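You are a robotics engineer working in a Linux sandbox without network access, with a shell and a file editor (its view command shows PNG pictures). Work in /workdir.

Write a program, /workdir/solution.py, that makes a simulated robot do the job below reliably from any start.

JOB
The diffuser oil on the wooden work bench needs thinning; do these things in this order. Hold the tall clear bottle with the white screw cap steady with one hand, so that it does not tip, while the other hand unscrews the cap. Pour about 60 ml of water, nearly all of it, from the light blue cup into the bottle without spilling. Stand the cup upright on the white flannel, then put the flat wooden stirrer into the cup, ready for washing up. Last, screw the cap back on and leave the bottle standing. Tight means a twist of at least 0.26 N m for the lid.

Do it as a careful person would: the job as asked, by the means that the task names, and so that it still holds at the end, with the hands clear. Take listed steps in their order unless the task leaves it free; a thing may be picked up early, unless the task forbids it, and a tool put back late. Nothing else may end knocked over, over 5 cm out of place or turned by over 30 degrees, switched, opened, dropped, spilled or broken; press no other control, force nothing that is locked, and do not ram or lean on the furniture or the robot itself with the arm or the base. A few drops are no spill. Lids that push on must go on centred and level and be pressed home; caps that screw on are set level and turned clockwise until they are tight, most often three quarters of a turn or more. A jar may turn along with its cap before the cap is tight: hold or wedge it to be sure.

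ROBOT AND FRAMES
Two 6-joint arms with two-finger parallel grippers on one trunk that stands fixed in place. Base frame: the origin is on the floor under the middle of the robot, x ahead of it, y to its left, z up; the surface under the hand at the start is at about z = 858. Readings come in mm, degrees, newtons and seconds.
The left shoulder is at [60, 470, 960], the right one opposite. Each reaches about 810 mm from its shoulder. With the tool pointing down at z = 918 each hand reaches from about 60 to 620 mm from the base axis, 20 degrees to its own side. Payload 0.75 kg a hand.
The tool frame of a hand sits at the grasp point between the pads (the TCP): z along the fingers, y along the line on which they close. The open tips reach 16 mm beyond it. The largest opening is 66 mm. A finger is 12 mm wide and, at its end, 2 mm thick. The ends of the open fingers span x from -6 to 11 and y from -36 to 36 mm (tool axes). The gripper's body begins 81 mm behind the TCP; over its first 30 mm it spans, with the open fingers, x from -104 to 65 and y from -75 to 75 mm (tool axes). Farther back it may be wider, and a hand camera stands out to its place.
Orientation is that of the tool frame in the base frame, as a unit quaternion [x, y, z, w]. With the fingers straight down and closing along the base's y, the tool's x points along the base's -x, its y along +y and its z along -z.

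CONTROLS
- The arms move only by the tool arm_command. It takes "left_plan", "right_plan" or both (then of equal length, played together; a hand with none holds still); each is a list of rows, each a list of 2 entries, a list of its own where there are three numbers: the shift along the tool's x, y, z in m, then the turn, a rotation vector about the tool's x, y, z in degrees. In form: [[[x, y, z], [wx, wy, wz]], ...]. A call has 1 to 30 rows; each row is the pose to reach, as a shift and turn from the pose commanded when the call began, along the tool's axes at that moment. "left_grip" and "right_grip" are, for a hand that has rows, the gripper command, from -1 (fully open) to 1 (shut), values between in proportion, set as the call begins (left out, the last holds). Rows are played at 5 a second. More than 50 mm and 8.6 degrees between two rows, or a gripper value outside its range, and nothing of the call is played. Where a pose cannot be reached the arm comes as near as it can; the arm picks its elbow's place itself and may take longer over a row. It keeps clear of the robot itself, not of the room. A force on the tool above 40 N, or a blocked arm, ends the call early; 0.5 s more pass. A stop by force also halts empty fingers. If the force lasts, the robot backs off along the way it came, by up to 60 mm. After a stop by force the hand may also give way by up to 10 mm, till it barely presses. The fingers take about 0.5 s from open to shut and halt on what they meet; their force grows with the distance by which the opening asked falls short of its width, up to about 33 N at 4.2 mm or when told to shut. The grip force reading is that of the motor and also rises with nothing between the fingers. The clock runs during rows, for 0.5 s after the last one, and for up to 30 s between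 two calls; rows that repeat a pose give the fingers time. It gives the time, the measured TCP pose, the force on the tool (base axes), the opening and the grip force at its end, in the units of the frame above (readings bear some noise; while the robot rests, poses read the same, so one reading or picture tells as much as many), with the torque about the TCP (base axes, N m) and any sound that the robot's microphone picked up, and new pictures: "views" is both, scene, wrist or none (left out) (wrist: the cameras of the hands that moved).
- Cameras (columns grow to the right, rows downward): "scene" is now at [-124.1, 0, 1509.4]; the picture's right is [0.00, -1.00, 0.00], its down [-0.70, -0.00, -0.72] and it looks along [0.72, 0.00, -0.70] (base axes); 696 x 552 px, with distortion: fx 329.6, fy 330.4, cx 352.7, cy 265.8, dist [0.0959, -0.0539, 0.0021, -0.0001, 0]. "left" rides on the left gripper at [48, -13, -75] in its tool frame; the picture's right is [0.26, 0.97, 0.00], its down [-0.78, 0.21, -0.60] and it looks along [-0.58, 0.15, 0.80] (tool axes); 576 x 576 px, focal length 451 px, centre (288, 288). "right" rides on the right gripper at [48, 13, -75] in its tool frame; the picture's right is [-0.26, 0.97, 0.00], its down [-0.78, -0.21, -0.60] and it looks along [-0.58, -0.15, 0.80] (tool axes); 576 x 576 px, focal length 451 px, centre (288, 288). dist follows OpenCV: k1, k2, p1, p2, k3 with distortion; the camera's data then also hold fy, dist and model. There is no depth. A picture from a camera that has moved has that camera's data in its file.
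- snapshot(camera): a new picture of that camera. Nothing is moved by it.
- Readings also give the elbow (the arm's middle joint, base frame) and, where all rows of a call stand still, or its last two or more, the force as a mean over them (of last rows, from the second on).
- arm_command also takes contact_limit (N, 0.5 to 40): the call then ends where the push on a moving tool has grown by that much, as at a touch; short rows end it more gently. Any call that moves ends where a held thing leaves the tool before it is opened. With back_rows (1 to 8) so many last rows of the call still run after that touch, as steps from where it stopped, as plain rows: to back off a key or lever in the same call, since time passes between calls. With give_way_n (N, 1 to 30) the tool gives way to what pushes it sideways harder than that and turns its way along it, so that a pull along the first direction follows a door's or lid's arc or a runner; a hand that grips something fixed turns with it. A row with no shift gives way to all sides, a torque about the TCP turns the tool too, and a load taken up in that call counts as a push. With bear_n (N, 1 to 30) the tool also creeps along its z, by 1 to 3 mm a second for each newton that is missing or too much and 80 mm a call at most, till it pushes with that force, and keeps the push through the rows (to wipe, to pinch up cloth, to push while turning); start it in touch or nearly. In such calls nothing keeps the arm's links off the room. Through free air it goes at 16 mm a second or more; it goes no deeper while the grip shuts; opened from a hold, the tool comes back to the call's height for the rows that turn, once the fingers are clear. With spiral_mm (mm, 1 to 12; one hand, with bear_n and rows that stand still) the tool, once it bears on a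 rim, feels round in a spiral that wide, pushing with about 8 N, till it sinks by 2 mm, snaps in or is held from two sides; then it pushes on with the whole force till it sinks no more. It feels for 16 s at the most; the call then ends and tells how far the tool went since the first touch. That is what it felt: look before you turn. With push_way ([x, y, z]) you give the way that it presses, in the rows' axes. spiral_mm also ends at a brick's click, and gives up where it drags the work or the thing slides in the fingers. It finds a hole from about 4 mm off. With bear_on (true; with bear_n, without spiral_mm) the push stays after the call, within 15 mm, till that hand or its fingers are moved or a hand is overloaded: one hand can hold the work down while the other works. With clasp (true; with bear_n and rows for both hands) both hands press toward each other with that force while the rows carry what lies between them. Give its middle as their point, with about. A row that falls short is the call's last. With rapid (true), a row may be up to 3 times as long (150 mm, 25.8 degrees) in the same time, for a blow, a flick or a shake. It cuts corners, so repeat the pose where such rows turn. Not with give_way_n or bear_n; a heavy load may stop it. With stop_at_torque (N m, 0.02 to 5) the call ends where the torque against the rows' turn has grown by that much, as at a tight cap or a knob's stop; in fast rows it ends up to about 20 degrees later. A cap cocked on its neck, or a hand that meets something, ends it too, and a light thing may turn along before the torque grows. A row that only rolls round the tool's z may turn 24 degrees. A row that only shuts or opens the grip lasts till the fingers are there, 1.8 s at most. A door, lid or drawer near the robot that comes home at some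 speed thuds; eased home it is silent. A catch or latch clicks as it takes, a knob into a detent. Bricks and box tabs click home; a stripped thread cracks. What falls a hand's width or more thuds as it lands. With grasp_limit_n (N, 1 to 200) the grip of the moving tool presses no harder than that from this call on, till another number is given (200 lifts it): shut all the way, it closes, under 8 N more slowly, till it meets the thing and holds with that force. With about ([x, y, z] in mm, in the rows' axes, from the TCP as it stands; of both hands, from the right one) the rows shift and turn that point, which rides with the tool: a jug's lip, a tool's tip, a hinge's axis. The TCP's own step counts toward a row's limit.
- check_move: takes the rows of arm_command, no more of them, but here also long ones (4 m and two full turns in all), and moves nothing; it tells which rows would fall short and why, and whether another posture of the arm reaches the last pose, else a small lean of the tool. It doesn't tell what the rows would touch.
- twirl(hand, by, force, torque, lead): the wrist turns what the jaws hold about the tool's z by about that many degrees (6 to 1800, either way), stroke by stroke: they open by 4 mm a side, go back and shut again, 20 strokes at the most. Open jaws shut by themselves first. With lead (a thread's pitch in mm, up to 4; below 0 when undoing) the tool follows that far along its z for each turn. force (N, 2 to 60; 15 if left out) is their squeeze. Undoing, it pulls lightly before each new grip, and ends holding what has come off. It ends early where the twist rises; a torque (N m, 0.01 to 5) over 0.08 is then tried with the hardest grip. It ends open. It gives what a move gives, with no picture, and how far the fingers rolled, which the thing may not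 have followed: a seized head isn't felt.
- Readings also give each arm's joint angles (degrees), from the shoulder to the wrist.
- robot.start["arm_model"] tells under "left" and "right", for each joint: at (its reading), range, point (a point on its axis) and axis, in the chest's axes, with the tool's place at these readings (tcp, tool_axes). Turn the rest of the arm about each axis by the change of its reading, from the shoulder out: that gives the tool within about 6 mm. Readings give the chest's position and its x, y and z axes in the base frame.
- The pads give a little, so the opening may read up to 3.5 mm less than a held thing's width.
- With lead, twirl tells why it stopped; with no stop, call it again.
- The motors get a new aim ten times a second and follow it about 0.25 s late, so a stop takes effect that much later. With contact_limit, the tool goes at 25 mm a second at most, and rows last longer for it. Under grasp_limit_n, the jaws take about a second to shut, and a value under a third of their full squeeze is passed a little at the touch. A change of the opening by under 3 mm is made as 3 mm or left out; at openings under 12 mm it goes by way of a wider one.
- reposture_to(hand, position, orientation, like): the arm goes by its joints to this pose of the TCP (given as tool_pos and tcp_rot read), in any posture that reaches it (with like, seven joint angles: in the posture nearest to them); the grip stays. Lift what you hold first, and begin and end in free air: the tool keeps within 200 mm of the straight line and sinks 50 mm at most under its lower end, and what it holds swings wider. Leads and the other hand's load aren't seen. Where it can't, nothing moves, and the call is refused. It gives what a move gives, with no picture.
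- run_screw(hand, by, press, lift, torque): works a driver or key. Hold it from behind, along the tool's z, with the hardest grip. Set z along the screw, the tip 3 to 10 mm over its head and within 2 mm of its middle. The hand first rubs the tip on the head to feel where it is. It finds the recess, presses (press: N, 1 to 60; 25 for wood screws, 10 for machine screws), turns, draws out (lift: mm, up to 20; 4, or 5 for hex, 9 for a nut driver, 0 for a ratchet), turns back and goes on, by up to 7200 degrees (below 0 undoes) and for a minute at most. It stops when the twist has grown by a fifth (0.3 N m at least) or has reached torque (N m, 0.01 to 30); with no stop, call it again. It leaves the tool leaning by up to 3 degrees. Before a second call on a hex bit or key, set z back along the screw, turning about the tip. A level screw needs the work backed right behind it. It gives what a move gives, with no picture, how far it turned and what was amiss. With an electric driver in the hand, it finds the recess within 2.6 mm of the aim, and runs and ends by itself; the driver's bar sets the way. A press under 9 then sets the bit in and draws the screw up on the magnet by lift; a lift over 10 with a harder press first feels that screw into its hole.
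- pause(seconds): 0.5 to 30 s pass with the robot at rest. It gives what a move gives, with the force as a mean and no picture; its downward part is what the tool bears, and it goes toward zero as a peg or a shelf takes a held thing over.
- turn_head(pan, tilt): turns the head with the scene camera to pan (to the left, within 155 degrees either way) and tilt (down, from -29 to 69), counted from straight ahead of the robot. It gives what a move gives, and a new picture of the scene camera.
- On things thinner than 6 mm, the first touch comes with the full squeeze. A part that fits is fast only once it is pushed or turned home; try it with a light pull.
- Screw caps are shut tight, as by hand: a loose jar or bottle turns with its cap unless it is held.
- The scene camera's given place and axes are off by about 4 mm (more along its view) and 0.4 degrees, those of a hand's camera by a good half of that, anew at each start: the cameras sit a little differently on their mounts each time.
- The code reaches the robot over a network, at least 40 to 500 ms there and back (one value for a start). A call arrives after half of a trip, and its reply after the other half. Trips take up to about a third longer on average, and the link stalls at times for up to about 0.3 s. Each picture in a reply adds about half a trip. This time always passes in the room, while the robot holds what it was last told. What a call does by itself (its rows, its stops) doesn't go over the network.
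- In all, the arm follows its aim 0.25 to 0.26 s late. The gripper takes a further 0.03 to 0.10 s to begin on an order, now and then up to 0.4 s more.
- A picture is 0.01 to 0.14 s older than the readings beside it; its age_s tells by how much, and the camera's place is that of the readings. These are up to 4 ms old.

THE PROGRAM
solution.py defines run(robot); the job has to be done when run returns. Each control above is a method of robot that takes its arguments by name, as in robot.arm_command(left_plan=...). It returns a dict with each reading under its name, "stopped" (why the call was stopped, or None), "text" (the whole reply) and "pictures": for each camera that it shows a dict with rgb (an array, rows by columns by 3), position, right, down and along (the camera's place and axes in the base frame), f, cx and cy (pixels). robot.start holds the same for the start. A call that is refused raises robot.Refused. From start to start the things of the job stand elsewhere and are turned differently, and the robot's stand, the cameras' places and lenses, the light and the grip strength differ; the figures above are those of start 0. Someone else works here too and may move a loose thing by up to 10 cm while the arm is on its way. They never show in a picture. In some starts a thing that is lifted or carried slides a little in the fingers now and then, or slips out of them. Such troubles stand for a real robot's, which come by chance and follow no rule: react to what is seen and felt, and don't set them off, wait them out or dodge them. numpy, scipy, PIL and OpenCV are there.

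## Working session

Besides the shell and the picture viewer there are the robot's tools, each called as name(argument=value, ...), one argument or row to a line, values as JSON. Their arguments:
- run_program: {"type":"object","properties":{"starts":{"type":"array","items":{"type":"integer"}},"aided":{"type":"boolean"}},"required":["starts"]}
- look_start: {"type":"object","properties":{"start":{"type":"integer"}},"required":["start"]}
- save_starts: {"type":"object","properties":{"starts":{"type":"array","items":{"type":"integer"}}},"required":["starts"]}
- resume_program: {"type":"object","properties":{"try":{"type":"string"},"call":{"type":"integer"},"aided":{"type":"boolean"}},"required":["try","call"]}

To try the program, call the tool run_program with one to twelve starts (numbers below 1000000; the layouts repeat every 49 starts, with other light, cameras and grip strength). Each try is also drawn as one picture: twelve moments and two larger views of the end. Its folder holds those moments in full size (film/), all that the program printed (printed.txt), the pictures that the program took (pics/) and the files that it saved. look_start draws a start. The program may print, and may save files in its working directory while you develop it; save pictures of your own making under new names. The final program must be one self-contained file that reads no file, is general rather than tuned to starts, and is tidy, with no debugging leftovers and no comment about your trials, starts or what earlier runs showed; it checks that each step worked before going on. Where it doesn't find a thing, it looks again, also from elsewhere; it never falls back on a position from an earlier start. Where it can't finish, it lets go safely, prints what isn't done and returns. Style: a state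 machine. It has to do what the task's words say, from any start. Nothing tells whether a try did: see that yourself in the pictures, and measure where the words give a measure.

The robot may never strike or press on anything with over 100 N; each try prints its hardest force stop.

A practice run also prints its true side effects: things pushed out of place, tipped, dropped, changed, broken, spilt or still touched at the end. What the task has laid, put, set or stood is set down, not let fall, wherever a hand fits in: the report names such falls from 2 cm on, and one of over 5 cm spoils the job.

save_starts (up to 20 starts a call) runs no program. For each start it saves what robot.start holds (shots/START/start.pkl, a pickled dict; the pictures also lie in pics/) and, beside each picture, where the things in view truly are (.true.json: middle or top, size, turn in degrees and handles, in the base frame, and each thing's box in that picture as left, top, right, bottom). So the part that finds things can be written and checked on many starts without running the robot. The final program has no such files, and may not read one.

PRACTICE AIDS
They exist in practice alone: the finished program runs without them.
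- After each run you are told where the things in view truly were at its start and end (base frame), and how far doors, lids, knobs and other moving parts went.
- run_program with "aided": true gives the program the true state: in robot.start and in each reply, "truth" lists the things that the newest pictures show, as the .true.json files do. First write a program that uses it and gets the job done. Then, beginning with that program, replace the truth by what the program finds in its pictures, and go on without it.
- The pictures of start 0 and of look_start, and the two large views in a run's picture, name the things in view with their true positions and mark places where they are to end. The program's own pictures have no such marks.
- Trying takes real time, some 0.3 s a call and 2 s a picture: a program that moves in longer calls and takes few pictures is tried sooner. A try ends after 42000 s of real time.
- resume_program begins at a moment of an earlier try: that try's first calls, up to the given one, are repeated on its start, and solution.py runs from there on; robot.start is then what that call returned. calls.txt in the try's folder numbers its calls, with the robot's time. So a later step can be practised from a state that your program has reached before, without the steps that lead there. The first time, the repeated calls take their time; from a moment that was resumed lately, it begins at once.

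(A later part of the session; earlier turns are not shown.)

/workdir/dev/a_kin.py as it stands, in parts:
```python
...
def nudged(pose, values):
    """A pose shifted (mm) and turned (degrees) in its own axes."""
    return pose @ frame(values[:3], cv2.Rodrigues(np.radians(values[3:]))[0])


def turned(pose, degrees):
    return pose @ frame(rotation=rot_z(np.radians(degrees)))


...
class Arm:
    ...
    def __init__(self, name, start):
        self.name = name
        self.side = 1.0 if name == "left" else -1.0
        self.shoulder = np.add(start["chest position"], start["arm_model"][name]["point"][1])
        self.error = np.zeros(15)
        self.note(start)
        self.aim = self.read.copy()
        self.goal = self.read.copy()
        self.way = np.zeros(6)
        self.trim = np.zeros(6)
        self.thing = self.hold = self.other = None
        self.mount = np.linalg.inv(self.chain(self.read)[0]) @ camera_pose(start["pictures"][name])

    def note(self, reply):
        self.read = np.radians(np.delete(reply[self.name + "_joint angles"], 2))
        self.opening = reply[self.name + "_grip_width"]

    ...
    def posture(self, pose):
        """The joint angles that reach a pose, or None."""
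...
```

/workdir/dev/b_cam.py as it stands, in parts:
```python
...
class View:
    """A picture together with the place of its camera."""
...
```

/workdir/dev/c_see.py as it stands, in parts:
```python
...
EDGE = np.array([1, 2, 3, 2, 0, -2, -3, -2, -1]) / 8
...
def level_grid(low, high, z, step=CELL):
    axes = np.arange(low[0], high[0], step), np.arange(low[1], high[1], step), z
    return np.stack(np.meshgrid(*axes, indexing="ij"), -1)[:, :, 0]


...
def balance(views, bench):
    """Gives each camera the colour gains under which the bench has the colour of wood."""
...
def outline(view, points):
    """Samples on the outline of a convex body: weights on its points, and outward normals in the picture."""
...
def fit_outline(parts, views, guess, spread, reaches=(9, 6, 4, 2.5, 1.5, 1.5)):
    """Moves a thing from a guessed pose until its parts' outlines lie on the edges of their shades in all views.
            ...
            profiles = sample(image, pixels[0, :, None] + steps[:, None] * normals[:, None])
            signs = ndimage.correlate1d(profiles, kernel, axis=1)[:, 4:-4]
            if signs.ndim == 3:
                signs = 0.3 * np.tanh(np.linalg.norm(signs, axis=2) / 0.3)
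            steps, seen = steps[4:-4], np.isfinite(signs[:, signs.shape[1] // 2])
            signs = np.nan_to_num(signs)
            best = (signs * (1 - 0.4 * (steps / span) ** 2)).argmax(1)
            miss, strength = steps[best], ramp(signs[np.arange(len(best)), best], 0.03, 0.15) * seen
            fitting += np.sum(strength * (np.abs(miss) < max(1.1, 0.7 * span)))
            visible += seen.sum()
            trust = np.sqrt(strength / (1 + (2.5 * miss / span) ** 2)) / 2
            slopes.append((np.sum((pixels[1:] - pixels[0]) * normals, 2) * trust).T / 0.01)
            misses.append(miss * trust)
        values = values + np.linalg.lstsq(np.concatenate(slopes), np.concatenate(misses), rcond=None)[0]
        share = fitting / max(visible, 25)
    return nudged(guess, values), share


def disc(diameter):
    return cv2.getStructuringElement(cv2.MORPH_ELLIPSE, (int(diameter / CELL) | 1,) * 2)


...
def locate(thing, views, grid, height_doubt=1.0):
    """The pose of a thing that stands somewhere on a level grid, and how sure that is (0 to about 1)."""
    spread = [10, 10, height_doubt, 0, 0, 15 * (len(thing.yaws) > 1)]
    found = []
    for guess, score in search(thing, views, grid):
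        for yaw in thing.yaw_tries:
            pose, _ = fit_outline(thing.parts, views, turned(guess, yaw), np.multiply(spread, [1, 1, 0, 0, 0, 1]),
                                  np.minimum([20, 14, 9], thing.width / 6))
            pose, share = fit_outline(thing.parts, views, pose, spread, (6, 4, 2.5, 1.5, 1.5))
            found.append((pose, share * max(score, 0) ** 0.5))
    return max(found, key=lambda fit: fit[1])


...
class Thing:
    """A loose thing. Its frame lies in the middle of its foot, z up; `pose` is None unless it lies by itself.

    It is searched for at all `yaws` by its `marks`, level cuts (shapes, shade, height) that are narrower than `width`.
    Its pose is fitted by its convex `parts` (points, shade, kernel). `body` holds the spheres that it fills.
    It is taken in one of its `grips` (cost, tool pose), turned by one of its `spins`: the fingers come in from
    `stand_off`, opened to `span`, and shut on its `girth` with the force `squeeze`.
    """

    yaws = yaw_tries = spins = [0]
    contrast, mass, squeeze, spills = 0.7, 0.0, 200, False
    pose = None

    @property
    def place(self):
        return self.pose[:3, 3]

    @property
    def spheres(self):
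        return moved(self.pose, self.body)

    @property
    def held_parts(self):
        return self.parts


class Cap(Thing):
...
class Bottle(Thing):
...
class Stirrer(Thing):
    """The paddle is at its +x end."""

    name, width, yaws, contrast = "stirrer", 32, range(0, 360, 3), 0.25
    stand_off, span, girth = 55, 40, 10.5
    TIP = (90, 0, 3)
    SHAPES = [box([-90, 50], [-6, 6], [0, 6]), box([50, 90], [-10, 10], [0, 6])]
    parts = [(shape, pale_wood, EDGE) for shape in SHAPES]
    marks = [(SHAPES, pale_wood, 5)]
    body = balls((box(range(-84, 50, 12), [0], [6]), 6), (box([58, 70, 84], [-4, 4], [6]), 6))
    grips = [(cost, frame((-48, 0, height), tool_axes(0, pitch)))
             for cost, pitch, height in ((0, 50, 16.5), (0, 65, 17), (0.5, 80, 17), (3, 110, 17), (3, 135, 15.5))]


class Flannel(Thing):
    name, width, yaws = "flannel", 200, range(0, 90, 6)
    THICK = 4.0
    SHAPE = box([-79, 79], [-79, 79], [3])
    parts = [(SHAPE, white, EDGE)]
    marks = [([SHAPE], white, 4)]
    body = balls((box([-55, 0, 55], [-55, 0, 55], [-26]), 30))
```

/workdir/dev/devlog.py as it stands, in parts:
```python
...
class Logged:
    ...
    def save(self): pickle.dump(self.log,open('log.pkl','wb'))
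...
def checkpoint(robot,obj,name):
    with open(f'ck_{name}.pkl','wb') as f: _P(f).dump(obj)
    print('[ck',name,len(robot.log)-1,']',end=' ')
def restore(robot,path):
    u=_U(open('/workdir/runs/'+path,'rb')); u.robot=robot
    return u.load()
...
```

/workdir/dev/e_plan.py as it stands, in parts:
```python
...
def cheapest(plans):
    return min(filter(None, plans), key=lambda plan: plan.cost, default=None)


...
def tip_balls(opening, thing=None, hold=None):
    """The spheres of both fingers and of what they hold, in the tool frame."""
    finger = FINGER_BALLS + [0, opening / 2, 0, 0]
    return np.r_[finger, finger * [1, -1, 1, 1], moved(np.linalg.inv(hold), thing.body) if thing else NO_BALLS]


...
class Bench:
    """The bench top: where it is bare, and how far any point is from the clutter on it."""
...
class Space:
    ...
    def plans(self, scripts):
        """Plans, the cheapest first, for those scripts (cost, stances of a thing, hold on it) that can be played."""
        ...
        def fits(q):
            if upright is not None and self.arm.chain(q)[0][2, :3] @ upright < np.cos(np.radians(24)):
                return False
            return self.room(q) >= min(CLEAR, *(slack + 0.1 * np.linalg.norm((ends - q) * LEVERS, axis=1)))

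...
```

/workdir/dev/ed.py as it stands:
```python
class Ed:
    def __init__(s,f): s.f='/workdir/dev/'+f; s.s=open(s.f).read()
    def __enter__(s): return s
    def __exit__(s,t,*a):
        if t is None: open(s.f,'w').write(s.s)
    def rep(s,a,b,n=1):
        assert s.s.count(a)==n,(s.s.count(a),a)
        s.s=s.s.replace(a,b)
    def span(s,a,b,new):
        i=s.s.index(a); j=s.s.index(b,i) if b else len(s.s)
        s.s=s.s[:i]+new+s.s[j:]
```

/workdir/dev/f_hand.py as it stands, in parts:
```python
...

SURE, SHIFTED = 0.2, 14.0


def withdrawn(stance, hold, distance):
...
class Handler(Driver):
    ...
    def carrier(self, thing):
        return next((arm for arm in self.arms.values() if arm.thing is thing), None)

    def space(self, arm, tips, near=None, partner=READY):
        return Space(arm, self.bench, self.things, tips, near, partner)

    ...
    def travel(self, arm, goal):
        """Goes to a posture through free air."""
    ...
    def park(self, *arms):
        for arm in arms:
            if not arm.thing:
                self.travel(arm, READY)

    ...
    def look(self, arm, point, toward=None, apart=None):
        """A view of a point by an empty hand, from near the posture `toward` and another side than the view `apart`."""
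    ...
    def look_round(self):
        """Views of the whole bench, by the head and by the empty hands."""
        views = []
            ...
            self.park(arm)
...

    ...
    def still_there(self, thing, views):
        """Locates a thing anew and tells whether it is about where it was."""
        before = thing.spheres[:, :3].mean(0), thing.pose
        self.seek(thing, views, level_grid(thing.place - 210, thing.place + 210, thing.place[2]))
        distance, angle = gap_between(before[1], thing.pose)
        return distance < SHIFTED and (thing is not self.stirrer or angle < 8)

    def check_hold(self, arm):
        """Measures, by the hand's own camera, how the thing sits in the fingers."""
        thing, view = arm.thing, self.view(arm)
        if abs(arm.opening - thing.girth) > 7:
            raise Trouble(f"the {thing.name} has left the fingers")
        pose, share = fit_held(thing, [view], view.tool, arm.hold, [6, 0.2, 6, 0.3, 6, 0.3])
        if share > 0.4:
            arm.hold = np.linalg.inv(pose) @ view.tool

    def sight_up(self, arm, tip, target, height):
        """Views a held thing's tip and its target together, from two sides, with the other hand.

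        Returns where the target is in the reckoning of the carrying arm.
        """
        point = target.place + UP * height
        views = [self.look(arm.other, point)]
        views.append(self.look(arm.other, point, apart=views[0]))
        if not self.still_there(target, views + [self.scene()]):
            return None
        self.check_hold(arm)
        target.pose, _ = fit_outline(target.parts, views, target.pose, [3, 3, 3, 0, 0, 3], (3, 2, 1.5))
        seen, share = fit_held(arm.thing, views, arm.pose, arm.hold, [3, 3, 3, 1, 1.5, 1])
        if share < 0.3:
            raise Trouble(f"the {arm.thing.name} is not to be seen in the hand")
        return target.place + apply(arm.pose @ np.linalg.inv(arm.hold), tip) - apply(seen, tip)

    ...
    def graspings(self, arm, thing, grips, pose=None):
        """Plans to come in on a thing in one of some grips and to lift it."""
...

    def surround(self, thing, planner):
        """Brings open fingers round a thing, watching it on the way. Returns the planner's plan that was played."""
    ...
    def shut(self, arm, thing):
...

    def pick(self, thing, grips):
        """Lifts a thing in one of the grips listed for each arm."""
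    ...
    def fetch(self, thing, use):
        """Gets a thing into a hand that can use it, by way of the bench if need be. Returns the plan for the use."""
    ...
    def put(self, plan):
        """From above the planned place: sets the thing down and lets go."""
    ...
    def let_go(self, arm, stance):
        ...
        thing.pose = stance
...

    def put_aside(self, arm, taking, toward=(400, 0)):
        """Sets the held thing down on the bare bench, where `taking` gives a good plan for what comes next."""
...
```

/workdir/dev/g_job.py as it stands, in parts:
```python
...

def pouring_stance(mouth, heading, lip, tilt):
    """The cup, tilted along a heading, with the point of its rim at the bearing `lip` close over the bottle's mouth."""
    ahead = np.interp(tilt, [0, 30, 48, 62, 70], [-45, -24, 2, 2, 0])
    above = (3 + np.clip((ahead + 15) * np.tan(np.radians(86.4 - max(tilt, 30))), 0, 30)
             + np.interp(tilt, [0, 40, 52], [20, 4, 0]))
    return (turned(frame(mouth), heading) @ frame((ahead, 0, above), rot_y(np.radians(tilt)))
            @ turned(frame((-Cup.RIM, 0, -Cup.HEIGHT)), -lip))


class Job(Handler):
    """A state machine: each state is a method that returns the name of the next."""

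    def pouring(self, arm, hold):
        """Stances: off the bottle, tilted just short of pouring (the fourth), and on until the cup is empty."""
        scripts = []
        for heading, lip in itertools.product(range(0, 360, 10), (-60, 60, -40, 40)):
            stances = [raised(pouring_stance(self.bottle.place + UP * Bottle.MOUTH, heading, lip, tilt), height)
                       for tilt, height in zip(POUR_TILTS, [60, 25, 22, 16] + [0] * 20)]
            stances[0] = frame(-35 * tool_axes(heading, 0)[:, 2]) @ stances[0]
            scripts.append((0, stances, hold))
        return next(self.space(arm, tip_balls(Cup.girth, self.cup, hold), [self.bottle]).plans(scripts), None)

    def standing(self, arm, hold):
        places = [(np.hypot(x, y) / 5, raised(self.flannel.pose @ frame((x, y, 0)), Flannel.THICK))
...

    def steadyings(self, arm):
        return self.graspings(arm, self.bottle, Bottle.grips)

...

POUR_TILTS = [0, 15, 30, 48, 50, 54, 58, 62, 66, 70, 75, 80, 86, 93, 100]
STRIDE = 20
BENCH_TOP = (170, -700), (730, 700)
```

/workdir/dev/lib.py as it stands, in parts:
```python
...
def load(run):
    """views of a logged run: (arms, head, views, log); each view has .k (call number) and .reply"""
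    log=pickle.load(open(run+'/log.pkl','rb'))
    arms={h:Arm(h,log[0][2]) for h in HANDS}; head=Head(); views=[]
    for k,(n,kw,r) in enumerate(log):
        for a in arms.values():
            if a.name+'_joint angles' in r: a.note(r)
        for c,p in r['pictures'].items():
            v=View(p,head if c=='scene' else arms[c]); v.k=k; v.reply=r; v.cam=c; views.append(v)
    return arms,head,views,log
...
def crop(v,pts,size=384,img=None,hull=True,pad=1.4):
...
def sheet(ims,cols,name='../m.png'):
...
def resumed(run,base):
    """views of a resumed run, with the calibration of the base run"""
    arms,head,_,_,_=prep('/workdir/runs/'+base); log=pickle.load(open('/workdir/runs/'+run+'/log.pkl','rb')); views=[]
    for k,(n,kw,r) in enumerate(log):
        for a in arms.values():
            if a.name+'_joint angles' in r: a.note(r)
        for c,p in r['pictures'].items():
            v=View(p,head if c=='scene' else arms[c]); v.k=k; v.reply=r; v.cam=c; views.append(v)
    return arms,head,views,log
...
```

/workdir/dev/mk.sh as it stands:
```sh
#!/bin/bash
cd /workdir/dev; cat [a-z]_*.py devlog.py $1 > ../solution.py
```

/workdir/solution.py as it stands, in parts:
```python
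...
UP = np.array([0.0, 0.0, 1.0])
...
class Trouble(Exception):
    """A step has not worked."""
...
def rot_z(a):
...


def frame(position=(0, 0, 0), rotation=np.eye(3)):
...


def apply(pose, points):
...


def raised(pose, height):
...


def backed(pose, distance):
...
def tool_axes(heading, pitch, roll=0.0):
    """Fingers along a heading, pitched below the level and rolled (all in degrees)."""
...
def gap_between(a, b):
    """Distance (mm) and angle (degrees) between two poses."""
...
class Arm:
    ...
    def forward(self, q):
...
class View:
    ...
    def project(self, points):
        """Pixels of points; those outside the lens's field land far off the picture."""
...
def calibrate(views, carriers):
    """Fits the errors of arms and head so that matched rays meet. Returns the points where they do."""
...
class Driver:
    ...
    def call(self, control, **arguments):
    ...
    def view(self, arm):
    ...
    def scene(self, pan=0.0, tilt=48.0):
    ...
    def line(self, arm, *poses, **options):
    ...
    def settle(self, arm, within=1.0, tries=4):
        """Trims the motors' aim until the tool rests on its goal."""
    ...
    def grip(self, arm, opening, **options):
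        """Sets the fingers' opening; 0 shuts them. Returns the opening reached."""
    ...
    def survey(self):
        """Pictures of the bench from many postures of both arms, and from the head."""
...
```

```bash
cd /workdir/dev && python3 - <<'E'
from ed import Ed
with Ed('c_see.py') as e:
    e.span('    grips = [(cost, frame((-48, 0, height)','\n\nclass Flannel','''    grips = [(cost, frame((x, 0, 17), tool_axes(heading, pitch))) for cost, x, heading, pitch in (
        (0, -48, 0, 50), (0, -48, 0, 65), (0.5, -48, 0, 80), (3, -48, 0, 105), (3, -48, 180, 85), (4, -30, 180, 60))]
''')
    e.rep('''    @property
    def held_parts(self):
        return self.parts
''','''    @property
    def held_parts(self):
        return self.parts

    def spread(self, across, up):
        return [across, across, up, 0, 0, 1.5 * across * (len(self.yaws) > 1)]
''')
    e.span('    spread = [10, 10, height_doubt','    found = []','')
    e.rep('np.multiply(spread, [1, 1, 0, 0, 0, 1]),','thing.spread(10, 0),')
    e.rep('pose, spread, (6, 4, 2.5, 1.5, 1.5))','pose, thing.spread(10, height_doubt), (6, 4, 2.5, 1.5, 1.5))')
    e.rep('''def disc(diameter):''','''def fit_held(thing, views, guess, spread):
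    """The same for a thing in the shadow of the fingers, where its shade tells its edge only roughly."""
    pose, share = fit_outline(thing.held_parts, views, guess, spread)
    edges = [(points, colours, EDGE) for points, _, kernel in thing.parts if kernel is EDGE]
    return fit_outline(edges, views, pose, np.minimum(spread, 2), (1.5, 1, 1))[0], share


def disc(diameter):''')
with Ed('f_hand.py') as e:
    e.rep('view.tool, arm.hold, [','view.tool @ np.linalg.inv(arm.hold), [')
    e.rep('''        seen, share = fit_held(arm.thing, views, arm.pose, arm.hold, [''','''        reckoned = arm.pose @ np.linalg.inv(arm.hold)
        seen, share = fit_held(arm.thing, views, reckoned, [''')
    e.rep('apply(arm.pose @ np.linalg.inv(arm.hold), tip)','apply(reckoned, tip)')
    e.rep('''        before = thing.spheres[:, :3].mean(0), thing.pose
''','''        before = thing.pose
''')
    e.rep('gap_between(before[1], thing.pose)','gap_between(before, thing.pose)')
    e.rep('SURE, SHIFTED = 0.2, 14.0\n','SURE, SHIFTED = 0.2, 14.0\nBENCH_TOP = (170, -700), (730, 700)\n')
    e.rep('''        if not self.still_there(target, views + [self.scene()]):
            return None
''','''        if not self.still_there(target, views + [self.scene()]):
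            raise Trouble(f"the {target.name} is no longer where it was")
''')
with Ed('g_job.py') as e:
    e.rep('''def pouring_stance(''','''POUR_TILTS = [0, 15, 30, 48, 50, 54, 58, 62, 66, 70, 75, 80, 86, 93, 100]
STRIDE = 20


def pouring_stance(''')
    e.span('    def steadyings(self',None,'''    def turning(self, arm, grips, partner, place):
        """Stances of the cap: over the bottle, then on its seat through one clockwise stroke."""
        seat = frame(place + UP * Bottle.CAP_SEAT)
        scripts = []
        for heading, (short, stroke) in itertools.product(range(0, 360, 10), ((0, 100), (0.5, 80), (1.5, 60), (4, 40))):
            stances = [turned(seat, heading - angle) for angle in range(0, stroke + 1, STRIDE)]
            scripts += [(short + cost, [raised(stances[0], 56), *stances], hold) for cost, hold in grips]
        return next(self.space(arm, tip_balls(Cap.span), [self.bottle], partner).plans(scripts), None)

    def steadying(self, turners, grips, pose):
        """The plan by which one hand holds the bottle so that the other, one of the turners, can turn the cap."""
        options = []
        for arm in turners:
            for plan in itertools.islice(self.graspings(arm.other, self.bottle, Bottle.grips, pose), 4):
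                turning = self.turning(arm, grips, arm.other.posture(plan.stances[1] @ plan.hold), pose[:3, 3])
                options.append(turning and plan._replace(cost=plan.cost + turning.cost))
        return cheapest(options)

    def working(self, pose):
        return self.steadying(self.arms.values(), Cap.grips, pose)

    # both hands on the bottle

    def steady_bottle(self, turners, grips):
        """Takes the bottle by its neck and brings the other hand over it. Returns that hand and its stroke."""
        holder = self.surround(self.bottle, lambda: self.steadying(turners, grips, self.bottle.pose)).arm
        self.shut(holder, self.bottle)
        plan = self.turning(holder.other, grips, holder.goal, self.bottle.place)
        if plan is None:
            raise Trouble("the cap is out of reach")
        self.travel(plan.arm, plan.path[0])
        return plan, STRIDE * (len(plan.stances) - 2)

    def straddle_cap(self):
        """Steadies the bottle and brings open fingers round its cap. Returns that hand, its stroke and the axis."""
        plan, stroke = self.steady_bottle(self.arms.values(), Cap.grips)
        arm, seat = plan.arm, plan.stances[1]
        self.grip(arm, Cap.span)
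        self.line(arm, seat @ plan.hold, speed=50.0)
        seen, share = fit_held(self.cap, [self.view(arm)], seat, [2, 2, 2, 0.3, 0.3, 0])
        axis = seen[:3, 3] if share > 0.5 and gap_between(seen, seat)[0] < 7 else seat[:3, 3]
        self.line(arm, frame(axis, seat[:3, :3]) @ plan.hold)
        return arm, stroke, axis

    def swing(self, arm, axis, degrees, lead=0.0):
        """Turns the tool round the upright through `axis`, anticlockwise, rising by `lead` in a full turn."""
        tool = frame(-axis) @ arm.forward(arm.goal)
        angles = np.linspace(0, degrees, int(abs(degrees) / 8) + 2)[1:]
        self.line(arm, *[turned(frame(axis + UP * lead * angle / 360), angle) @ tool for angle in angles])

    def regrip_cap(self, arm, axis, degrees):
        self.grip(arm, Cap.span)
        self.swing(arm, axis, degrees)
        self.settle(arm, tries=2)
        self.shut(arm, self.cap)

    def bottle_twist(self, holder):
        """How far the bottle has turned since it was last seen, by the band of its label."""
        before = self.bottle.pose
        self.bottle.pose, _ = fit_outline([Bottle.BAND], [self.view(holder)], before, [3, 3, 0.3, 0, 0, 20])
        return Rot.from_matrix(self.bottle.pose[:3, :3] @ before[:3, :3].T).as_rotvec(degrees=True)[2]

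    def shift_cap(self, arm, height):
        """Moves the cap up or down and tells whether it went along, against the hand that holds the bottle."""
        before = arm.pose[2, 3] - arm.other.pose[2, 3]
        self.line(arm, raised(arm.forward(arm.goal), height), speed=20.0)
        return (arm.pose[2, 3] - arm.other.pose[2, 3] - before) / height > 0.62

    def free_bottle(self, holder):
        self.grip(holder, Bottle.span)
        self.line(holder, backed(holder.forward(holder.goal), Bottle.stand_off), speed=60.0)

    # the states

    def calibrate_arms(self):
        self.views += self.survey()
        points = calibrate(self.views, [*self.arms.values(), self.head])
        for arm in self.arms.values():
            arm.goal = arm.goal + arm.zero
        near = points[(np.abs(points[:, 0] - 500) < 300) & (np.abs(points[:, 2] - BENCH_HEIGHT) < 30)]
        self.height = np.percentile(near[:, 2], 20)
        balance(self.views, self.height)
        return "find_things"

    def find_things(self):
        wanted = self.cup, self.bottle, self.stirrer, self.flannel
        for thing in wanted:
            pose, sureness = locate(thing, self.views, level_grid(*BENCH_TOP, self.height), 4)
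            thing.pose = pose if sureness > SURE else None
        found = [thing for thing in wanted if thing.pose is not None]
        self.height = np.median([self.height] + [thing.place[2] for thing in found])
        self.bench = Bench(self.views, self.height, found)
        if len(found) < len(wanted):
            self.views = self.views[9:] + self.look_round()
            raise Trouble("not found: " + ", ".join(thing.name for thing in wanted if thing not in found))
        self.home = self.bottle.pose
        return "bring_bottle_near"

    def bring_bottle_near(self):
        """Only where both hands cannot work on it well as it stands."""
        arm = self.carrier(self.bottle)
        plan = None if arm else self.working(self.bottle.pose)
        if plan is None or plan.cost > 6:
            arm = arm or self.pick(self.bottle, dict.fromkeys(self.arms.values(), Bottle.grips))
            self.put_aside(arm, self.working, arm.pose[:2, 3])
        return "unscrew"

    def unscrew(self):
        arm, stroke, axis = self.straddle_cap()
        for needed in (380, 150, 150, 150):
            for angle in np.diff(np.linspace(0, needed, -(-needed // stroke) + 1)):
                self.regrip_cap(arm, axis, -angle)
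                self.swing(arm, axis, angle, Bottle.LEAD)
            if self.shift_cap(arm, 12):
                break
            self.shift_cap(arm, -12)
        else:
            raise Trouble("the cap does not come off")
        tool = arm.forward(arm.goal)
        stance = frame([*axis[:2], tool[2, 3] - 20], rot_z(np.arctan2(tool[1, 2], tool[0, 2])))
        arm.thing, arm.hold, self.bottle.shut = self.cap, np.linalg.inv(stance) @ tool, False
        self.line(arm, raised(tool, 40), speed=50.0)
        self.check_hold(arm)
        self.bottle_twist(arm.other)
        self.free_bottle(arm.other)
        self.park(arm.other)
        return "lay_cap_aside"

    def lay_cap_aside(self):
        arm = self.carrier(self.cap)
        if arm:
            self.put_aside(arm, lambda pose: next(self.graspings(arm, self.cap, Cap.grips, pose), None),
                           (420, 330 * arm.side))
        return "pour"

    def pour(self):
        plan = self.fetch(self.cup, self.pouring)
        arm, planned = plan.arm, self.bottle.place
        self.travel(arm, plan.path[0])
        self.line(arm, *[stance @ arm.hold for stance in plan.stances[1:4]], speed=80.0, spin=18.0)
        self.settle(arm)
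        lip = apply(np.linalg.inv(plan.stances[-1]), planned + UP * Bottle.MOUTH)
        shift = frame(self.sight_up(arm, lip, self.bottle, 190) - planned)
        poses = [shift @ stance @ arm.hold for stance in plan.stances]
        self.line(arm, *poses[3:5], speed=30.0)
        self.settle(arm, 0.7)
        self.line(arm, *poses[5:], spin=8.0)
        self.call("pause", seconds=1.5)
        if gap_between(arm.pose, poses[-1])[1] > 8:
            raise Trouble("the cup has not been tilted far enough")
        self.line(arm, *poses[-2::-1], speed=80.0, spin=30.0)
        self.park(arm.other)
        return "stand_cup"

    def stand_cup(self):
        plan = self.fetch(self.cup, self.standing)
        arm, planned = plan.arm, self.flannel.place
        self.travel(arm, plan.path[0])
        if not self.still_there(self.flannel, [self.look(arm.other, planned), self.scene()]):
            raise Trouble("the flannel is no longer where it was")
        self.put(plan)
        self.park(arm)
        if not self.still_there(self.cup, [self.view(arm.other), self.scene()]):
            raise Trouble("the cup does not stand on the flannel")
        self.park(arm.other)
        return "dip_stirrer"

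    def dip_stirrer(self):
        plan = self.fetch(self.stirrer, self.dipping)
        arm, planned = plan.arm, self.cup.place
        self.travel(arm, plan.path[0])
        self.settle(arm)
        shift = frame(self.sight_up(arm, Stirrer.TIP, self.cup, 110) - planned)
        stances = [shift @ stance for stance in plan.stances[:3]]
        for stance in stances:
            self.line(arm, stance @ arm.hold, speed=40.0)
        self.let_go(arm, stances[-1])
        self.park(arm, arm.other)
        return "screw_on"

    def screw_on(self):
        plan = self.fetch(self.cap, lambda arm, hold: self.steadying([arm], [(0, hold)], self.bottle.pose))
        arm = plan.arm.other
        hover = self.turning(arm, [(0, arm.hold)], plan.arm.posture(plan.stances[1] @ plan.hold), self.bottle.place)
        self.travel(arm, hover.path[0])
        self.settle(arm)
        axis = self.sight_up(arm, (0, 0, 0), self.bottle, 170)
        sighted = self.bottle.place
        plan, stroke = self.steady_bottle([arm], [(0, arm.hold)])
        if np.linalg.norm(self.bottle.place - sighted) > 8:
            raise Trouble("the bottle is no longer where it was")
        self.check_hold(arm)
        over = frame(axis + UP * (Bottle.MOUTH + 3), plan.stances[0][:3, :3]) @ arm.hold
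        self.line(arm, raised(over, 15), over, speed=30.0)
        self.settle(arm, 0.7)
        if not (self.shift_cap(arm, -13) and self.shift_cap(arm, -13)):
            raise Trouble("the cap does not go onto the neck")
        arm.thing, self.bottle.shut = None, True
        self.turn_home(arm, stroke, axis, 240)
        return "put_bottle_back"

    def turn_home(self, arm, stroke, axis, slack):
        """Screws the cap down until it takes the bottle along against the full grip of the other hand."""
        self.bottle_twist(arm.other)
        left, total, twist = stroke, 0, 0.0
        while twist > -5:
            if total > 900:
                raise Trouble("the cap does not get tight")
            if left == 0:
                self.regrip_cap(arm, axis, stroke)
                left = stroke
            angle = min(left, 10 if total >= slack else 40)
            self.swing(arm, axis, -angle, Bottle.LEAD * (total < 400))
            left, total, twist = left - angle, total + angle, 0.8 * twist + self.bottle_twist(arm.other)
        self.grip(arm, Cap.span)
        self.swing(arm, axis, stroke - left)
        self.line(arm, raised(arm.forward(arm.goal), 56), speed=60.0)
        self.free_bottle(arm.other)
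        self.park(arm, arm.other)

    def put_bottle_back(self):
        return None

    def recover(self):
        raise


BENCH_HEIGHT = 858
''')
    e.rep('''name of the next."""
''','''name of the next."""

    def __init__(self, robot):
        super().__init__(robot)
        self.views, self.height, self.home = [], None, None
''')
E
cat > main.py <<'E'
import traceback, os
LOG=[]
def say(*a): LOG.append('%4d '%(len(ROBOT.log)-1)+' '.join(('%.2f'%x if isinstance(x,(float,np.floating)) else str(x)) for x in a))
def six(a,b): d=np.linalg.inv(a)@b; return np.r_[d[:3,3],Rot.from_matrix(d[:3,:3]).as_rotvec(degrees=True)]
FITS=[]
def spy():
    import sys
    g=globals()
    def wrap(owner,name,after):
        f=owner[name] if isinstance(owner,dict) else getattr(owner,name)
        def w(*a,**k):
            r=f(*a,**k); after(sys._getframe(1).f_code.co_name,r,*a,**k); return r
        w.__name__=name
        owner.__setitem__(name,w) if isinstance(owner,dict) else setattr(owner,name,w)
    def keep(tag,parts,views,pose): FITS.append((len(ROBOT.log)-1,tag,[(v.tag,np.concatenate([v.project(outline(v,apply(pose,p[0]))[0]@apply(pose,p[0])) for p in parts])) for v in views[:3]]))
    def vi(c,r,v,pic,car): v.tag=(len(ROBOT.log)-1,getattr(car,'name','scene'))
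    wrap(View,'__init__',vi)
    def fo(c,r,parts,views,guess,*a):
        if c not in('locate','fit_held'):
            x=''
            if c=='bottle_twist': x='Mz %.2f %.2f'%(JOB.reply['left_moment'][2],JOB.reply['right_moment'][2])
            say(c,'fit',six(guess,r[0]),r[1],x); keep(c,parts,views,r[0])
    wrap(g,'fit_outline',fo)
    def fh(c,r,t,views,guess,*a): say(c,'held',t.name,six(guess,r[0]),r[1]); keep(c,t.parts,views,r[0])
    wrap(g,'fit_held',fh)
    def lo(c,r,t,views,*a): say('locate',t.name,r[0][:3,3],r[1],'' if t.pose is None else r[0][:3,3]-t.place); keep('loc',t.parts,views,r[0])
    wrap(g,'locate',lo)
    wrap(Driver,'anchor',lambda c,r,d,a: c!='survey' and say('ANCHOR',a.name))
    wrap(Handler,'shut',lambda c,r,d,a,t: say('shut',a.name,t.name,a.opening,six(a.forward(a.goal),a.pose)))
    wrap(Handler,'sight_up',lambda c,r,d,a,tip,t,h: say('offset',r-t.place))
    wrap(Handler,'let_go',lambda c,r,d,a,s: say('let_go',a.name,s[:3,3]))
    wrap(Job,'shift_cap',lambda c,r,d,a,h: say('shift_cap',h,r,a.pose[:3,3]-a.forward(a.goal)[:3,3]))
def run(robot):
    global ROBOT,JOB
    ROBOT=robot=Logged(robot); spy(); t0=time.time()
    cfg=eval(open('/workdir/dev/par.txt').read())
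    JOB,state=restore(robot,cfg['ck']) if cfg.get('ck') else (Job(robot),'calibrate_arms')
    try:
        while state and state!=cfg.get('stop'):
            say('==',state,'%.0fs'%(time.time()-t0))
            if state not in('calibrate_arms','find_things'):
                JOB.views=[]; checkpoint(robot,(JOB,state),state)
            try: state=getattr(JOB,state)()
            except Trouble as t:
                say('TROUBLE',t); print(len(robot.log)-1,state,t); say(traceback.format_exc()); break
    finally:
        open('say.txt','w').write('\n'.join(LOG)+'\n'); pickle.dump(FITS,open('fits.pkl','wb')); robot.save()
E
sed -i "/print('\[ck'/d" devlog.py; echo "{}" > par.txt; ./mk.sh main.py; python3 -c "import ast;ast.parse(open('../solution.py').read())"; df -h /workdir | tail -1; du -sh /workdir/runs
```

```text
/dev/vda        252G  2.6G   79G   4% /
974M	/workdir/runs
```

run_program(
  starts=[30],
  aided=true,
)

```text
start 30: the program ran to its end; ended at 291 s after 138 calls; force stops 0; side effects: beaker is still touched; picture: runs/024_start30/film.png
truly, at the start (base frame, mm): diffuser oil bottle middle [396.0, 49.0, 963.0], turned -93.0 degrees; soaking beaker middle [473.0, 319.0, 899.0], turned 112.0 degrees; face flannel middle [390.0, -174.0, 859.0], its own corners [[308.0, -94.0, 859.0], [310.0, -251.0, 859.0], [467.0, -253.0, 859.0], [466.0, -95.0, 859.0]], 100% lying open; wooden stirrer middle [287.0, 267.0, 859.0], turned -92.0 degrees; stud press lever middle [630.0, -293.0, 1084.0], turned to -0.0 degrees (shut 0.0, open 32.0); make-up brush middle [552.0, 467.0, 863.0], turned -76.0 degrees; spare brush head middle [543.0, 592.0, 864.0], turned -98.0 degrees; leather tab middle [568.0, -335.0, 861.0], turned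 -100.0 degrees; rechargeable battery middle [573.0, 319.0, 867.0], turned -88.0 degrees; rechargeable battery middle [574.0, 292.0, 867.0], turned -88.0 degrees; lid middle [396.0, 49.0, 1058.0], turned -93.0 degrees
truly, at the end (base frame, mm): diffuser oil bottle middle [396.0, 49.0, 963.0], turned -93.0 degrees; soaking beaker middle [388.0, -177.0, 949.0], turned 36.0 degrees; face flannel middle [390.0, -174.0, 859.0], its own corners [[308.0, -94.0, 859.0], [310.0, -251.0, 859.0], [467.0, -253.0, 859.0], [466.0, -95.0, 859.0]], 100% lying open; wooden stirrer middle [287.0, 267.0, 859.0], turned -92.0 degrees; leather tab middle [564.0, -235.0, 861.0], turned -80.0 degrees; label roll middle [590.0, -124.0, 871.0], turned -88.0 degrees; leather tab middle [568.0, -335.0, 861.0], turned -100.0 degrees; electric toothbrush power button middle [599.0, 36.0, 956.0], slid to -0.0 (shut 0.0, open 3.0); stud press lever middle [630.0, -293.0, 1084.0], turned to -0.0 degrees (shut 0.0, open 32.0); electric toothbrush middle [614.0, 37.0, 964.0], turned -88.0 degrees; laundry tag middle [662.0, -42.0, 856.0], turned -95.0 degrees; stud press ram middle [696.0, -290.0, 973.0], slid to 0.0 (shut 0.0, open 37.0); sponge middle [660.0, -392.0, 872.0]; laundry tag middle [570.0, 145.0, 856.0], turned -83.0 degrees; lid middle [422.0, 197.0, 871.0], turned -26.0 degrees; label printer print button middle [799.0, -152.0, 952.0], slid to -0.0 (shut 0.0, open 3.0)
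truly, parts that move: stud press lever turns from 0 (shut) to 32 (open) degrees: -0 at the start, -0 to -0 on the way, -0 at the end; hot towel cabinet door turns from 0 (shut) to 88 (open) degrees: 0 at the start, 0 to 0 on the way, 0 at the end; stud press ram slides from 0 (shut) to 37 (open) mm: 0 at the start, 0 to 0 on the way, 0 at the end; hot towel cabinet switch slides from 0 (shut) to 14 (open) mm: 0 at the start, 0 to 0 on the way, 0 at the end; electric toothbrush power button slides from 0 (shut) to 3 (open) mm: -0 at the start, -0 to -0 on the way, -0 at the end; label printer print button slides from 0 (shut) to 3 (open) mm: -0 at the start, -0 to -0 on the way, -0 at the end; battery tester test button slides from 0 (shut) to 3 (open) mm: -0 at the start, -0 to -0 on the way, -0 at the end; battery charger switch slides from 0 (shut) to 14 (open) mm: 0 at the start, 0 to 0 on the way, 0 at the end
138 stand_cup the flannel is no longer where it was
```

```bash
cd /workdir/dev && grep -v '^ *File\|^    \|^Trace' ../runs/024_start30/say.txt | tr -s ' ' | cut -c1-110; cat > fits.py <<'E'
import sys,pickle,numpy as np,cv2
from PIL import Image
# usage: fits.py run size cols k1 k2 ...   (k = call number of a logged fit, or pK for the raw picture of call K)
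run='/workdir/runs/'+sys.argv[1]; size=int(sys.argv[2]); cols=int(sys.argv[3])
log=pickle.load(open(run+'/log.pkl','rb')); F=pickle.load(open(run+'/fits.pkl','rb')); ims=[]
def put(o,t): cv2.putText(o,t,(3,12),0,.45,(255,255,0),1); ims.append(o)
for a in sys.argv[4:]:
    if a[0]=='p':
        for c,p in log[int(a[1:])][2]['pictures'].items(): put(cv2.resize(np.asarray(p['rgb'],np.uint8),(size,size),interpolation=cv2.INTER_AREA),a+c)
        continue
    by={}
    for k,tag,vs in F:
        if k==int(a):
            for t,px in vs: by.setdefault(t,[]).append((tag,px))
    for (k,c),l in by.items():
        if any(t!='loc' for t,_ in l): l=[x for x in l if x[0]!='loc']
        img=np.asarray(log[k][2]['pictures'][c]['rgb'],np.uint8); px=np.concatenate([p for _,p in l]); q=np.clip(px,0,img.shape[1::-1])
        m=(q.min(0)+q.max(0))/2; r=max(25,np.ptp(q,axis=0).max()*.6)
        if r>288: m=np.array([288,288.]); r=288
        s=size/2/r; M=np.array([[s,0,size/2-s*m[0]],[0,s,size/2-s*m[1]]]); o=cv2.warpAffine(img,M,(size,size),flags=cv2.INTER_CUBIC)
        for p in (px*s+M[:,2])[::1 if s>1 else 2]: cv2.rectangle(o,(int(p[0]),int(p[1])),(int(p[0])+1,int(p[1])+1),(255,0,0),-1)
        put(o,f'{a} {l[0][0]} {c}')
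ims+=[np.zeros_like(ims[0])]*(-len(ims)%cols)
Image.fromarray(np.vstack([np.hstack(ims[i:i+cols]) for i in range(0,len(ims),cols)])).save('/workdir/m.png')
E
```

```text
 0 == calibrate_arms 0s
 24 == find_things 82s
 24 locate cup [472. 323.8 856.4] 0.72 
 24 locate bottle [396.6 52.1 857. ] 0.43 
 24 locate stirrer [284.2 269.2 857.7] 0.73 
 24 locate flannel [ 389.3 -171.9 860.3] 0.62 
 24 == bring_bottle_near 90s
 24 == unscrew 90s
 29 locate bottle [395.4 50.8 859.8] 0.64 [-1.2 -1.3 2.8]
 31 surround fit [-0.6 0.6 -0.8 0. 0. -0.2] 0.82 
 33 surround fit [ 0. -0.2 -0.2 0. 0. 0.2] 0.79 
 37 shut right bottle 36.00 [ 2. -1.6 0.6 0.4 0.3 -0. ]
 41 straddle_cap held cap [-3.2 3.4 0.1 -0.5 -0.2 0. ] 0.84
 46 shut left cap 35.60 [-0.3 0.8 -0.1 0.1 0.1 0. ]
 52 shut left cap 35.60 [-3.2 0.5 -2.4 -0.7 0. 0.2]
 58 shut left cap 35.80 [-2. 1.3 -2.2 -0.4 -0.2 0.2]
 62 shut left cap 36.00 [-0.2 -0. 0.5 0.2 0.2 -0.1]
 68 shut left cap 35.70 [ 0.8 0.8 0.7 -0.1 -0.3 -0.4]
 70 shift_cap 12 True [-0.6 -0. 2. ]
 72 check_hold held cap [-8.8 0.8 1.6 -1.1 7.4 0. ] 0.71
 73 bottle_twist fit [-0.7 1.4 0.2 0. -0. -1.1] 0.62 Mz -0.04 0.00
 77 == lay_cap_aside 270s
 79 check_hold held cap [10.3 -0.8 -3.2 0.7 -9.8 0.1] 0.75
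 86 let_go left [420. 200. 857.]
 87 == pour 293s
 91 locate cup [473.1 324.4 855.5] 0.78 [ 1.1 0.7 -0.9]
 93 surround fit [-1.6 -0.7 1.5 -0. 0. -0. ] 0.96 
 97 surround fit [ 1.1 0.3 -0.2 -0. 0. -0. ] 0.83 
 101 shut left cup 58.00 [-0.4 -1.9 -2.4 0.1 -0.3 -0.2]
 103 check_hold held cup [-1.9 -0.8 -1.3 -0.6 2.8 -0. ] 0.91
 114 locate bottle [384.3 52.1 858.9] 0.16 [-9.9 -0.5 -0. ]
 124 locate bottle [389.9 55.8 860.2] 0.41 [-4.3 3.2 1.3]
 125 check_hold held cup [-0. 0. -0. 0.3 -0.4 -0.1] 1.00
 125 sight_up fit [-0.3 -0.8 -0.2 0. -0. 0.3] 0.22 
 125 sight_up held cup [ 2.3 -2.3 -0.7 0.3 -1.4 -0.1] 0.86
 125 offset [ 0.3 2.4 -1.2]
 134 == stand_cup 774s
 138 locate flannel [ 362.6 -173.6 862.7] 0.42 [-26.7 -1.7 2.4]
 138 TROUBLE the flannel is no longer where it was
 138 Traceback (most recent call last):
<run_path>.Trouble: the flannel is no longer where it was
```

```bash
cd /workdir/dev && python3 fits.py 024_start30 380 4 41 72 79 125 p111 p113 138; sed -n '105,135p' ../runs/024_start30/calls.txt | cut -c1-60 | tr '\n' ';'
```

```text
105 229.8 s arm_command;106 230.8 s arm_command;107 231.9 s arm_command;108 232.9 s arm_command;109 233.9 s arm_command;110 238.4 s arm_command;111 238.6 s snapshot;112 240.3 s arm_command;113 240.4 s snapshot;114 241.6 s turn_head;115 246.7 s arm_command;116 246.9 s snapshot;117 249.2 s arm_command;118 249.3 s snapshot;119 252.5 s arm_command;120 252.6 s snapshot;121 255.7 s arm_command;122 257.1 s turn_head;123 258.7 s turn_head;124 260.2 s turn_head;125 261.2 s snapshot;126 263.1 s arm_command;127 264.2 s arm_command;128 265.2 s arm_command;129 266.3 s arm_command;130 267.3 s arm_command;131 272.0 s arm_command;132 276.6 s arm_command;133 278.7 s pause;134 283.3 s arm_command;135 286.4 s arm_command;
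```

View /workdir/m.png

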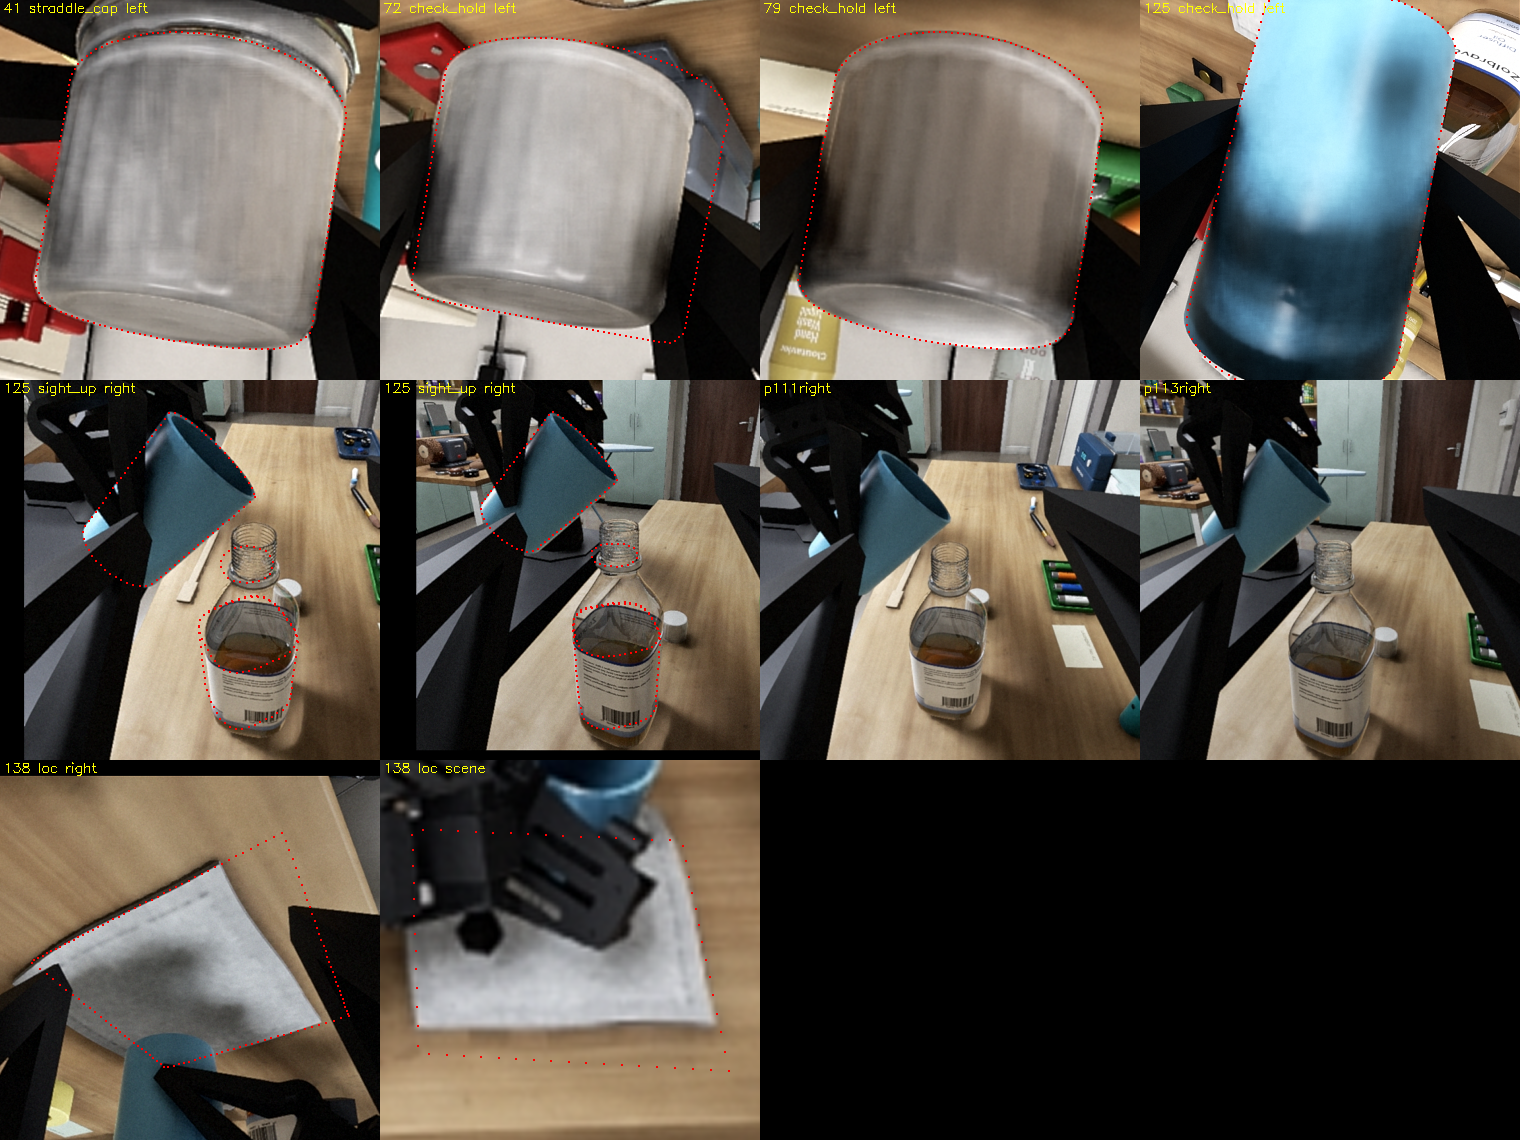

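```bash
cd /workdir/dev && cat >> lib.py <<'E'
class Run:
    """a logged job run: .job(state) restores a checkpoint, .view(J,k) rebuilds the picture of call k"""
    def __init__(s,name): s.name=name; s.log=pickle.load(open(f'/workdir/runs/{name}/log.pkl','rb'))
    def job(s,state): return restore(None,f'{s.name}/ck_{state}.pkl')[0]
    def at(s,J,k):
        for j in range(k,-1,-1):
            if 'left_joint angles' in s.log[j][2]:
                for a in J.arms.values(): a.note(s.log[j][2]); a.goal=a.joints
                return
    def view(s,J,k):
        s.at(J,k); (c,p),=s.log[k][2]['pictures'].items(); return View(p,J.arms.get(c,J.head))
    def truth(s,k,name):
        for j in range(k,-1,-1):
            t=truth(s.log[j][2],name)
            if t: return t
def six(a,b): d=np.linalg.inv(a)@b; return np.r_[d[:3,3],Rot.from_matrix(d[:3,:3]).as_rotvec(degrees=True)]
E
python3 - <<'E'
from ed import Ed
with Ed('c_see.py') as e:
    e.rep('max(1.1, 0.7 * span)))','max(1.1, (0.7 if image.ndim == 2 else 0.3) * span)))')
    e.span('def fit_held(','def disc(','''def fit_held(thing, views, guess, spread):
    """The same for a thing in the shadow of the fingers, where its shade tells its edge only roughly."""
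    edges = [(points, colours, EDGE) for points, _, kernel in thing.parts if kernel is EDGE]
    starts = [guess] + [fit_outline(thing.held_parts, views, guess, spread, reaches)[0]
                        for reaches in ((4, 3, 2, 1.5), (12, 9, 6, 4, 2.5, 1.5))]
    fits = [fit_outline(edges, views, start, np.minimum(spread, 2), (2, 1.5, 1, 1.5)) for start in starts]
    return max(fits, key=lambda fit: fit[1] - 0.006 * sum(gap_between(fit[0], guess)))


''')
E
cat > t3.py <<'E'
from lib import *
R=Run('024_start30'); J=R.job('pour'); L=J.arms['left']
vs=[R.view(J,k) for k in (111,113,114)]; ims=[]
for V in (vs,vs[:2],vs[:1],vs[1:2]):
    p,sh=fit_outline(J.bottle.parts,V,J.bottle.pose,J.bottle.spread(4,2)); print(six(J.bottle.pose,p),sh,[round(fit_outline([pt],V,p,[0]*6,(1.5,))[1],2) for pt in J.bottle.parts])
pts=apply(p,np.r_[Bottle.LABEL,Bottle.COLLAR])
ims+=[crop(vs[1],pts,img=f(vs[1]),hull=False,pad=1.1) for f in (white,dark_blue)]+[crop(vs[1],apply(p,Bottle.COLLAR),pad=2.2)]
V=[R.view(J,k) for k in (137,138)]
p,sh=fit_outline(J.flannel.parts,V,J.flannel.pose,J.flannel.spread(4,2)); print('fl',six(J.flannel.pose,p),sh)
rng=np.random.default_rng(0)
for k in (72,79):
    v=R.view(J,k); g=v.tool@np.linalg.inv(Cap.grips[0][1])
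    for i in range(5):
        g2=nudged(g,rng.normal(size=6)*[4,0,4,0,5,0]*(i>0)); p,sh=fit_held(J.cap,[v],g2,[6,.2,6,.3,6,.3]); print(k,six(g,g2),six(g,p),'%.2f'%sh)
sheet(ims,3)
E
python3 -W ignore t3.py
```

```text
[ 1.2 -0.3 -1.1  0.   0.   0.2] 0.6279921908558849 [np.float64(0.82), np.float64(0.31), np.float64(0.68)]
[ 1.3 -0.4 -1.  -0.   0.   0.2] 0.6369156552500934 [np.float64(0.81), np.float64(0.32), np.float64(0.76)]
[ 1.3 -0.4 -0.5  0.   0.   0.3] 0.6552689532844388 [np.float64(0.9), np.float64(0.26), np.float64(0.79)]
[ 1.4 -0.9 -1.   0.   0.   0.7] 0.6056905664822471 [np.float64(0.73), np.float64(0.38), np.float64(0.65)]
fl [-0.7 -2.3  3.3  0.   0.  -0.9] 0.46532304408186576
72 [ 0. -0.  0.  0. -0.  0.] [ 0.7 -0.1 -1.3 -0.1 -0.5 -0. ] 0.83
72 [ 5.2 -0.  -2.8  0.  -3.1  0. ] [ 1.  -0.  -1.3 -0.1 -0.9  0. ] 0.83
72 [-9.3  0.  -5.   0.  -2.7  0. ] [ -7.6   0.4  -1.9  -0.2 -11.3   0. ] 0.36
72 [ 1.6  0.  -0.5  0.  -3.3  0. ] [ 0.8 -0.  -1.3 -0.2 -0.7  0. ] 0.84
72 [ 3.6 -0.  -3.   0.  -2.3  0. ] [ 0.9 -0.  -1.3 -0.1 -0.8  0. ] 0.83
79 [-0. -0.  0. -0. -0.  0.] [ 0.8 -0.  -2.8  0.  -2.2  0. ] 0.74
79 [-2.6 -0.   3.1  0.  -6.3  0. ] [ 0.8 -0.  -2.8 -0.  -2.2  0. ] 0.74
79 [ 5.4  0.   1.1 -0.   7.3 -0. ] [ -1.7  -0.7   1.6   0.2 -11.9   0.1] 0.52
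79 [ 7.2 -0.   1.4 -0.  -0.   0. ] [ 0.8 -0.  -2.8  0.  -2.2  0. ] 0.74
79 [-5.2 -0.   1.7  0.  -5.9  0. ] [ 0.8 -0.  -2.8  0.  -2.2  0. ] 0.74
```

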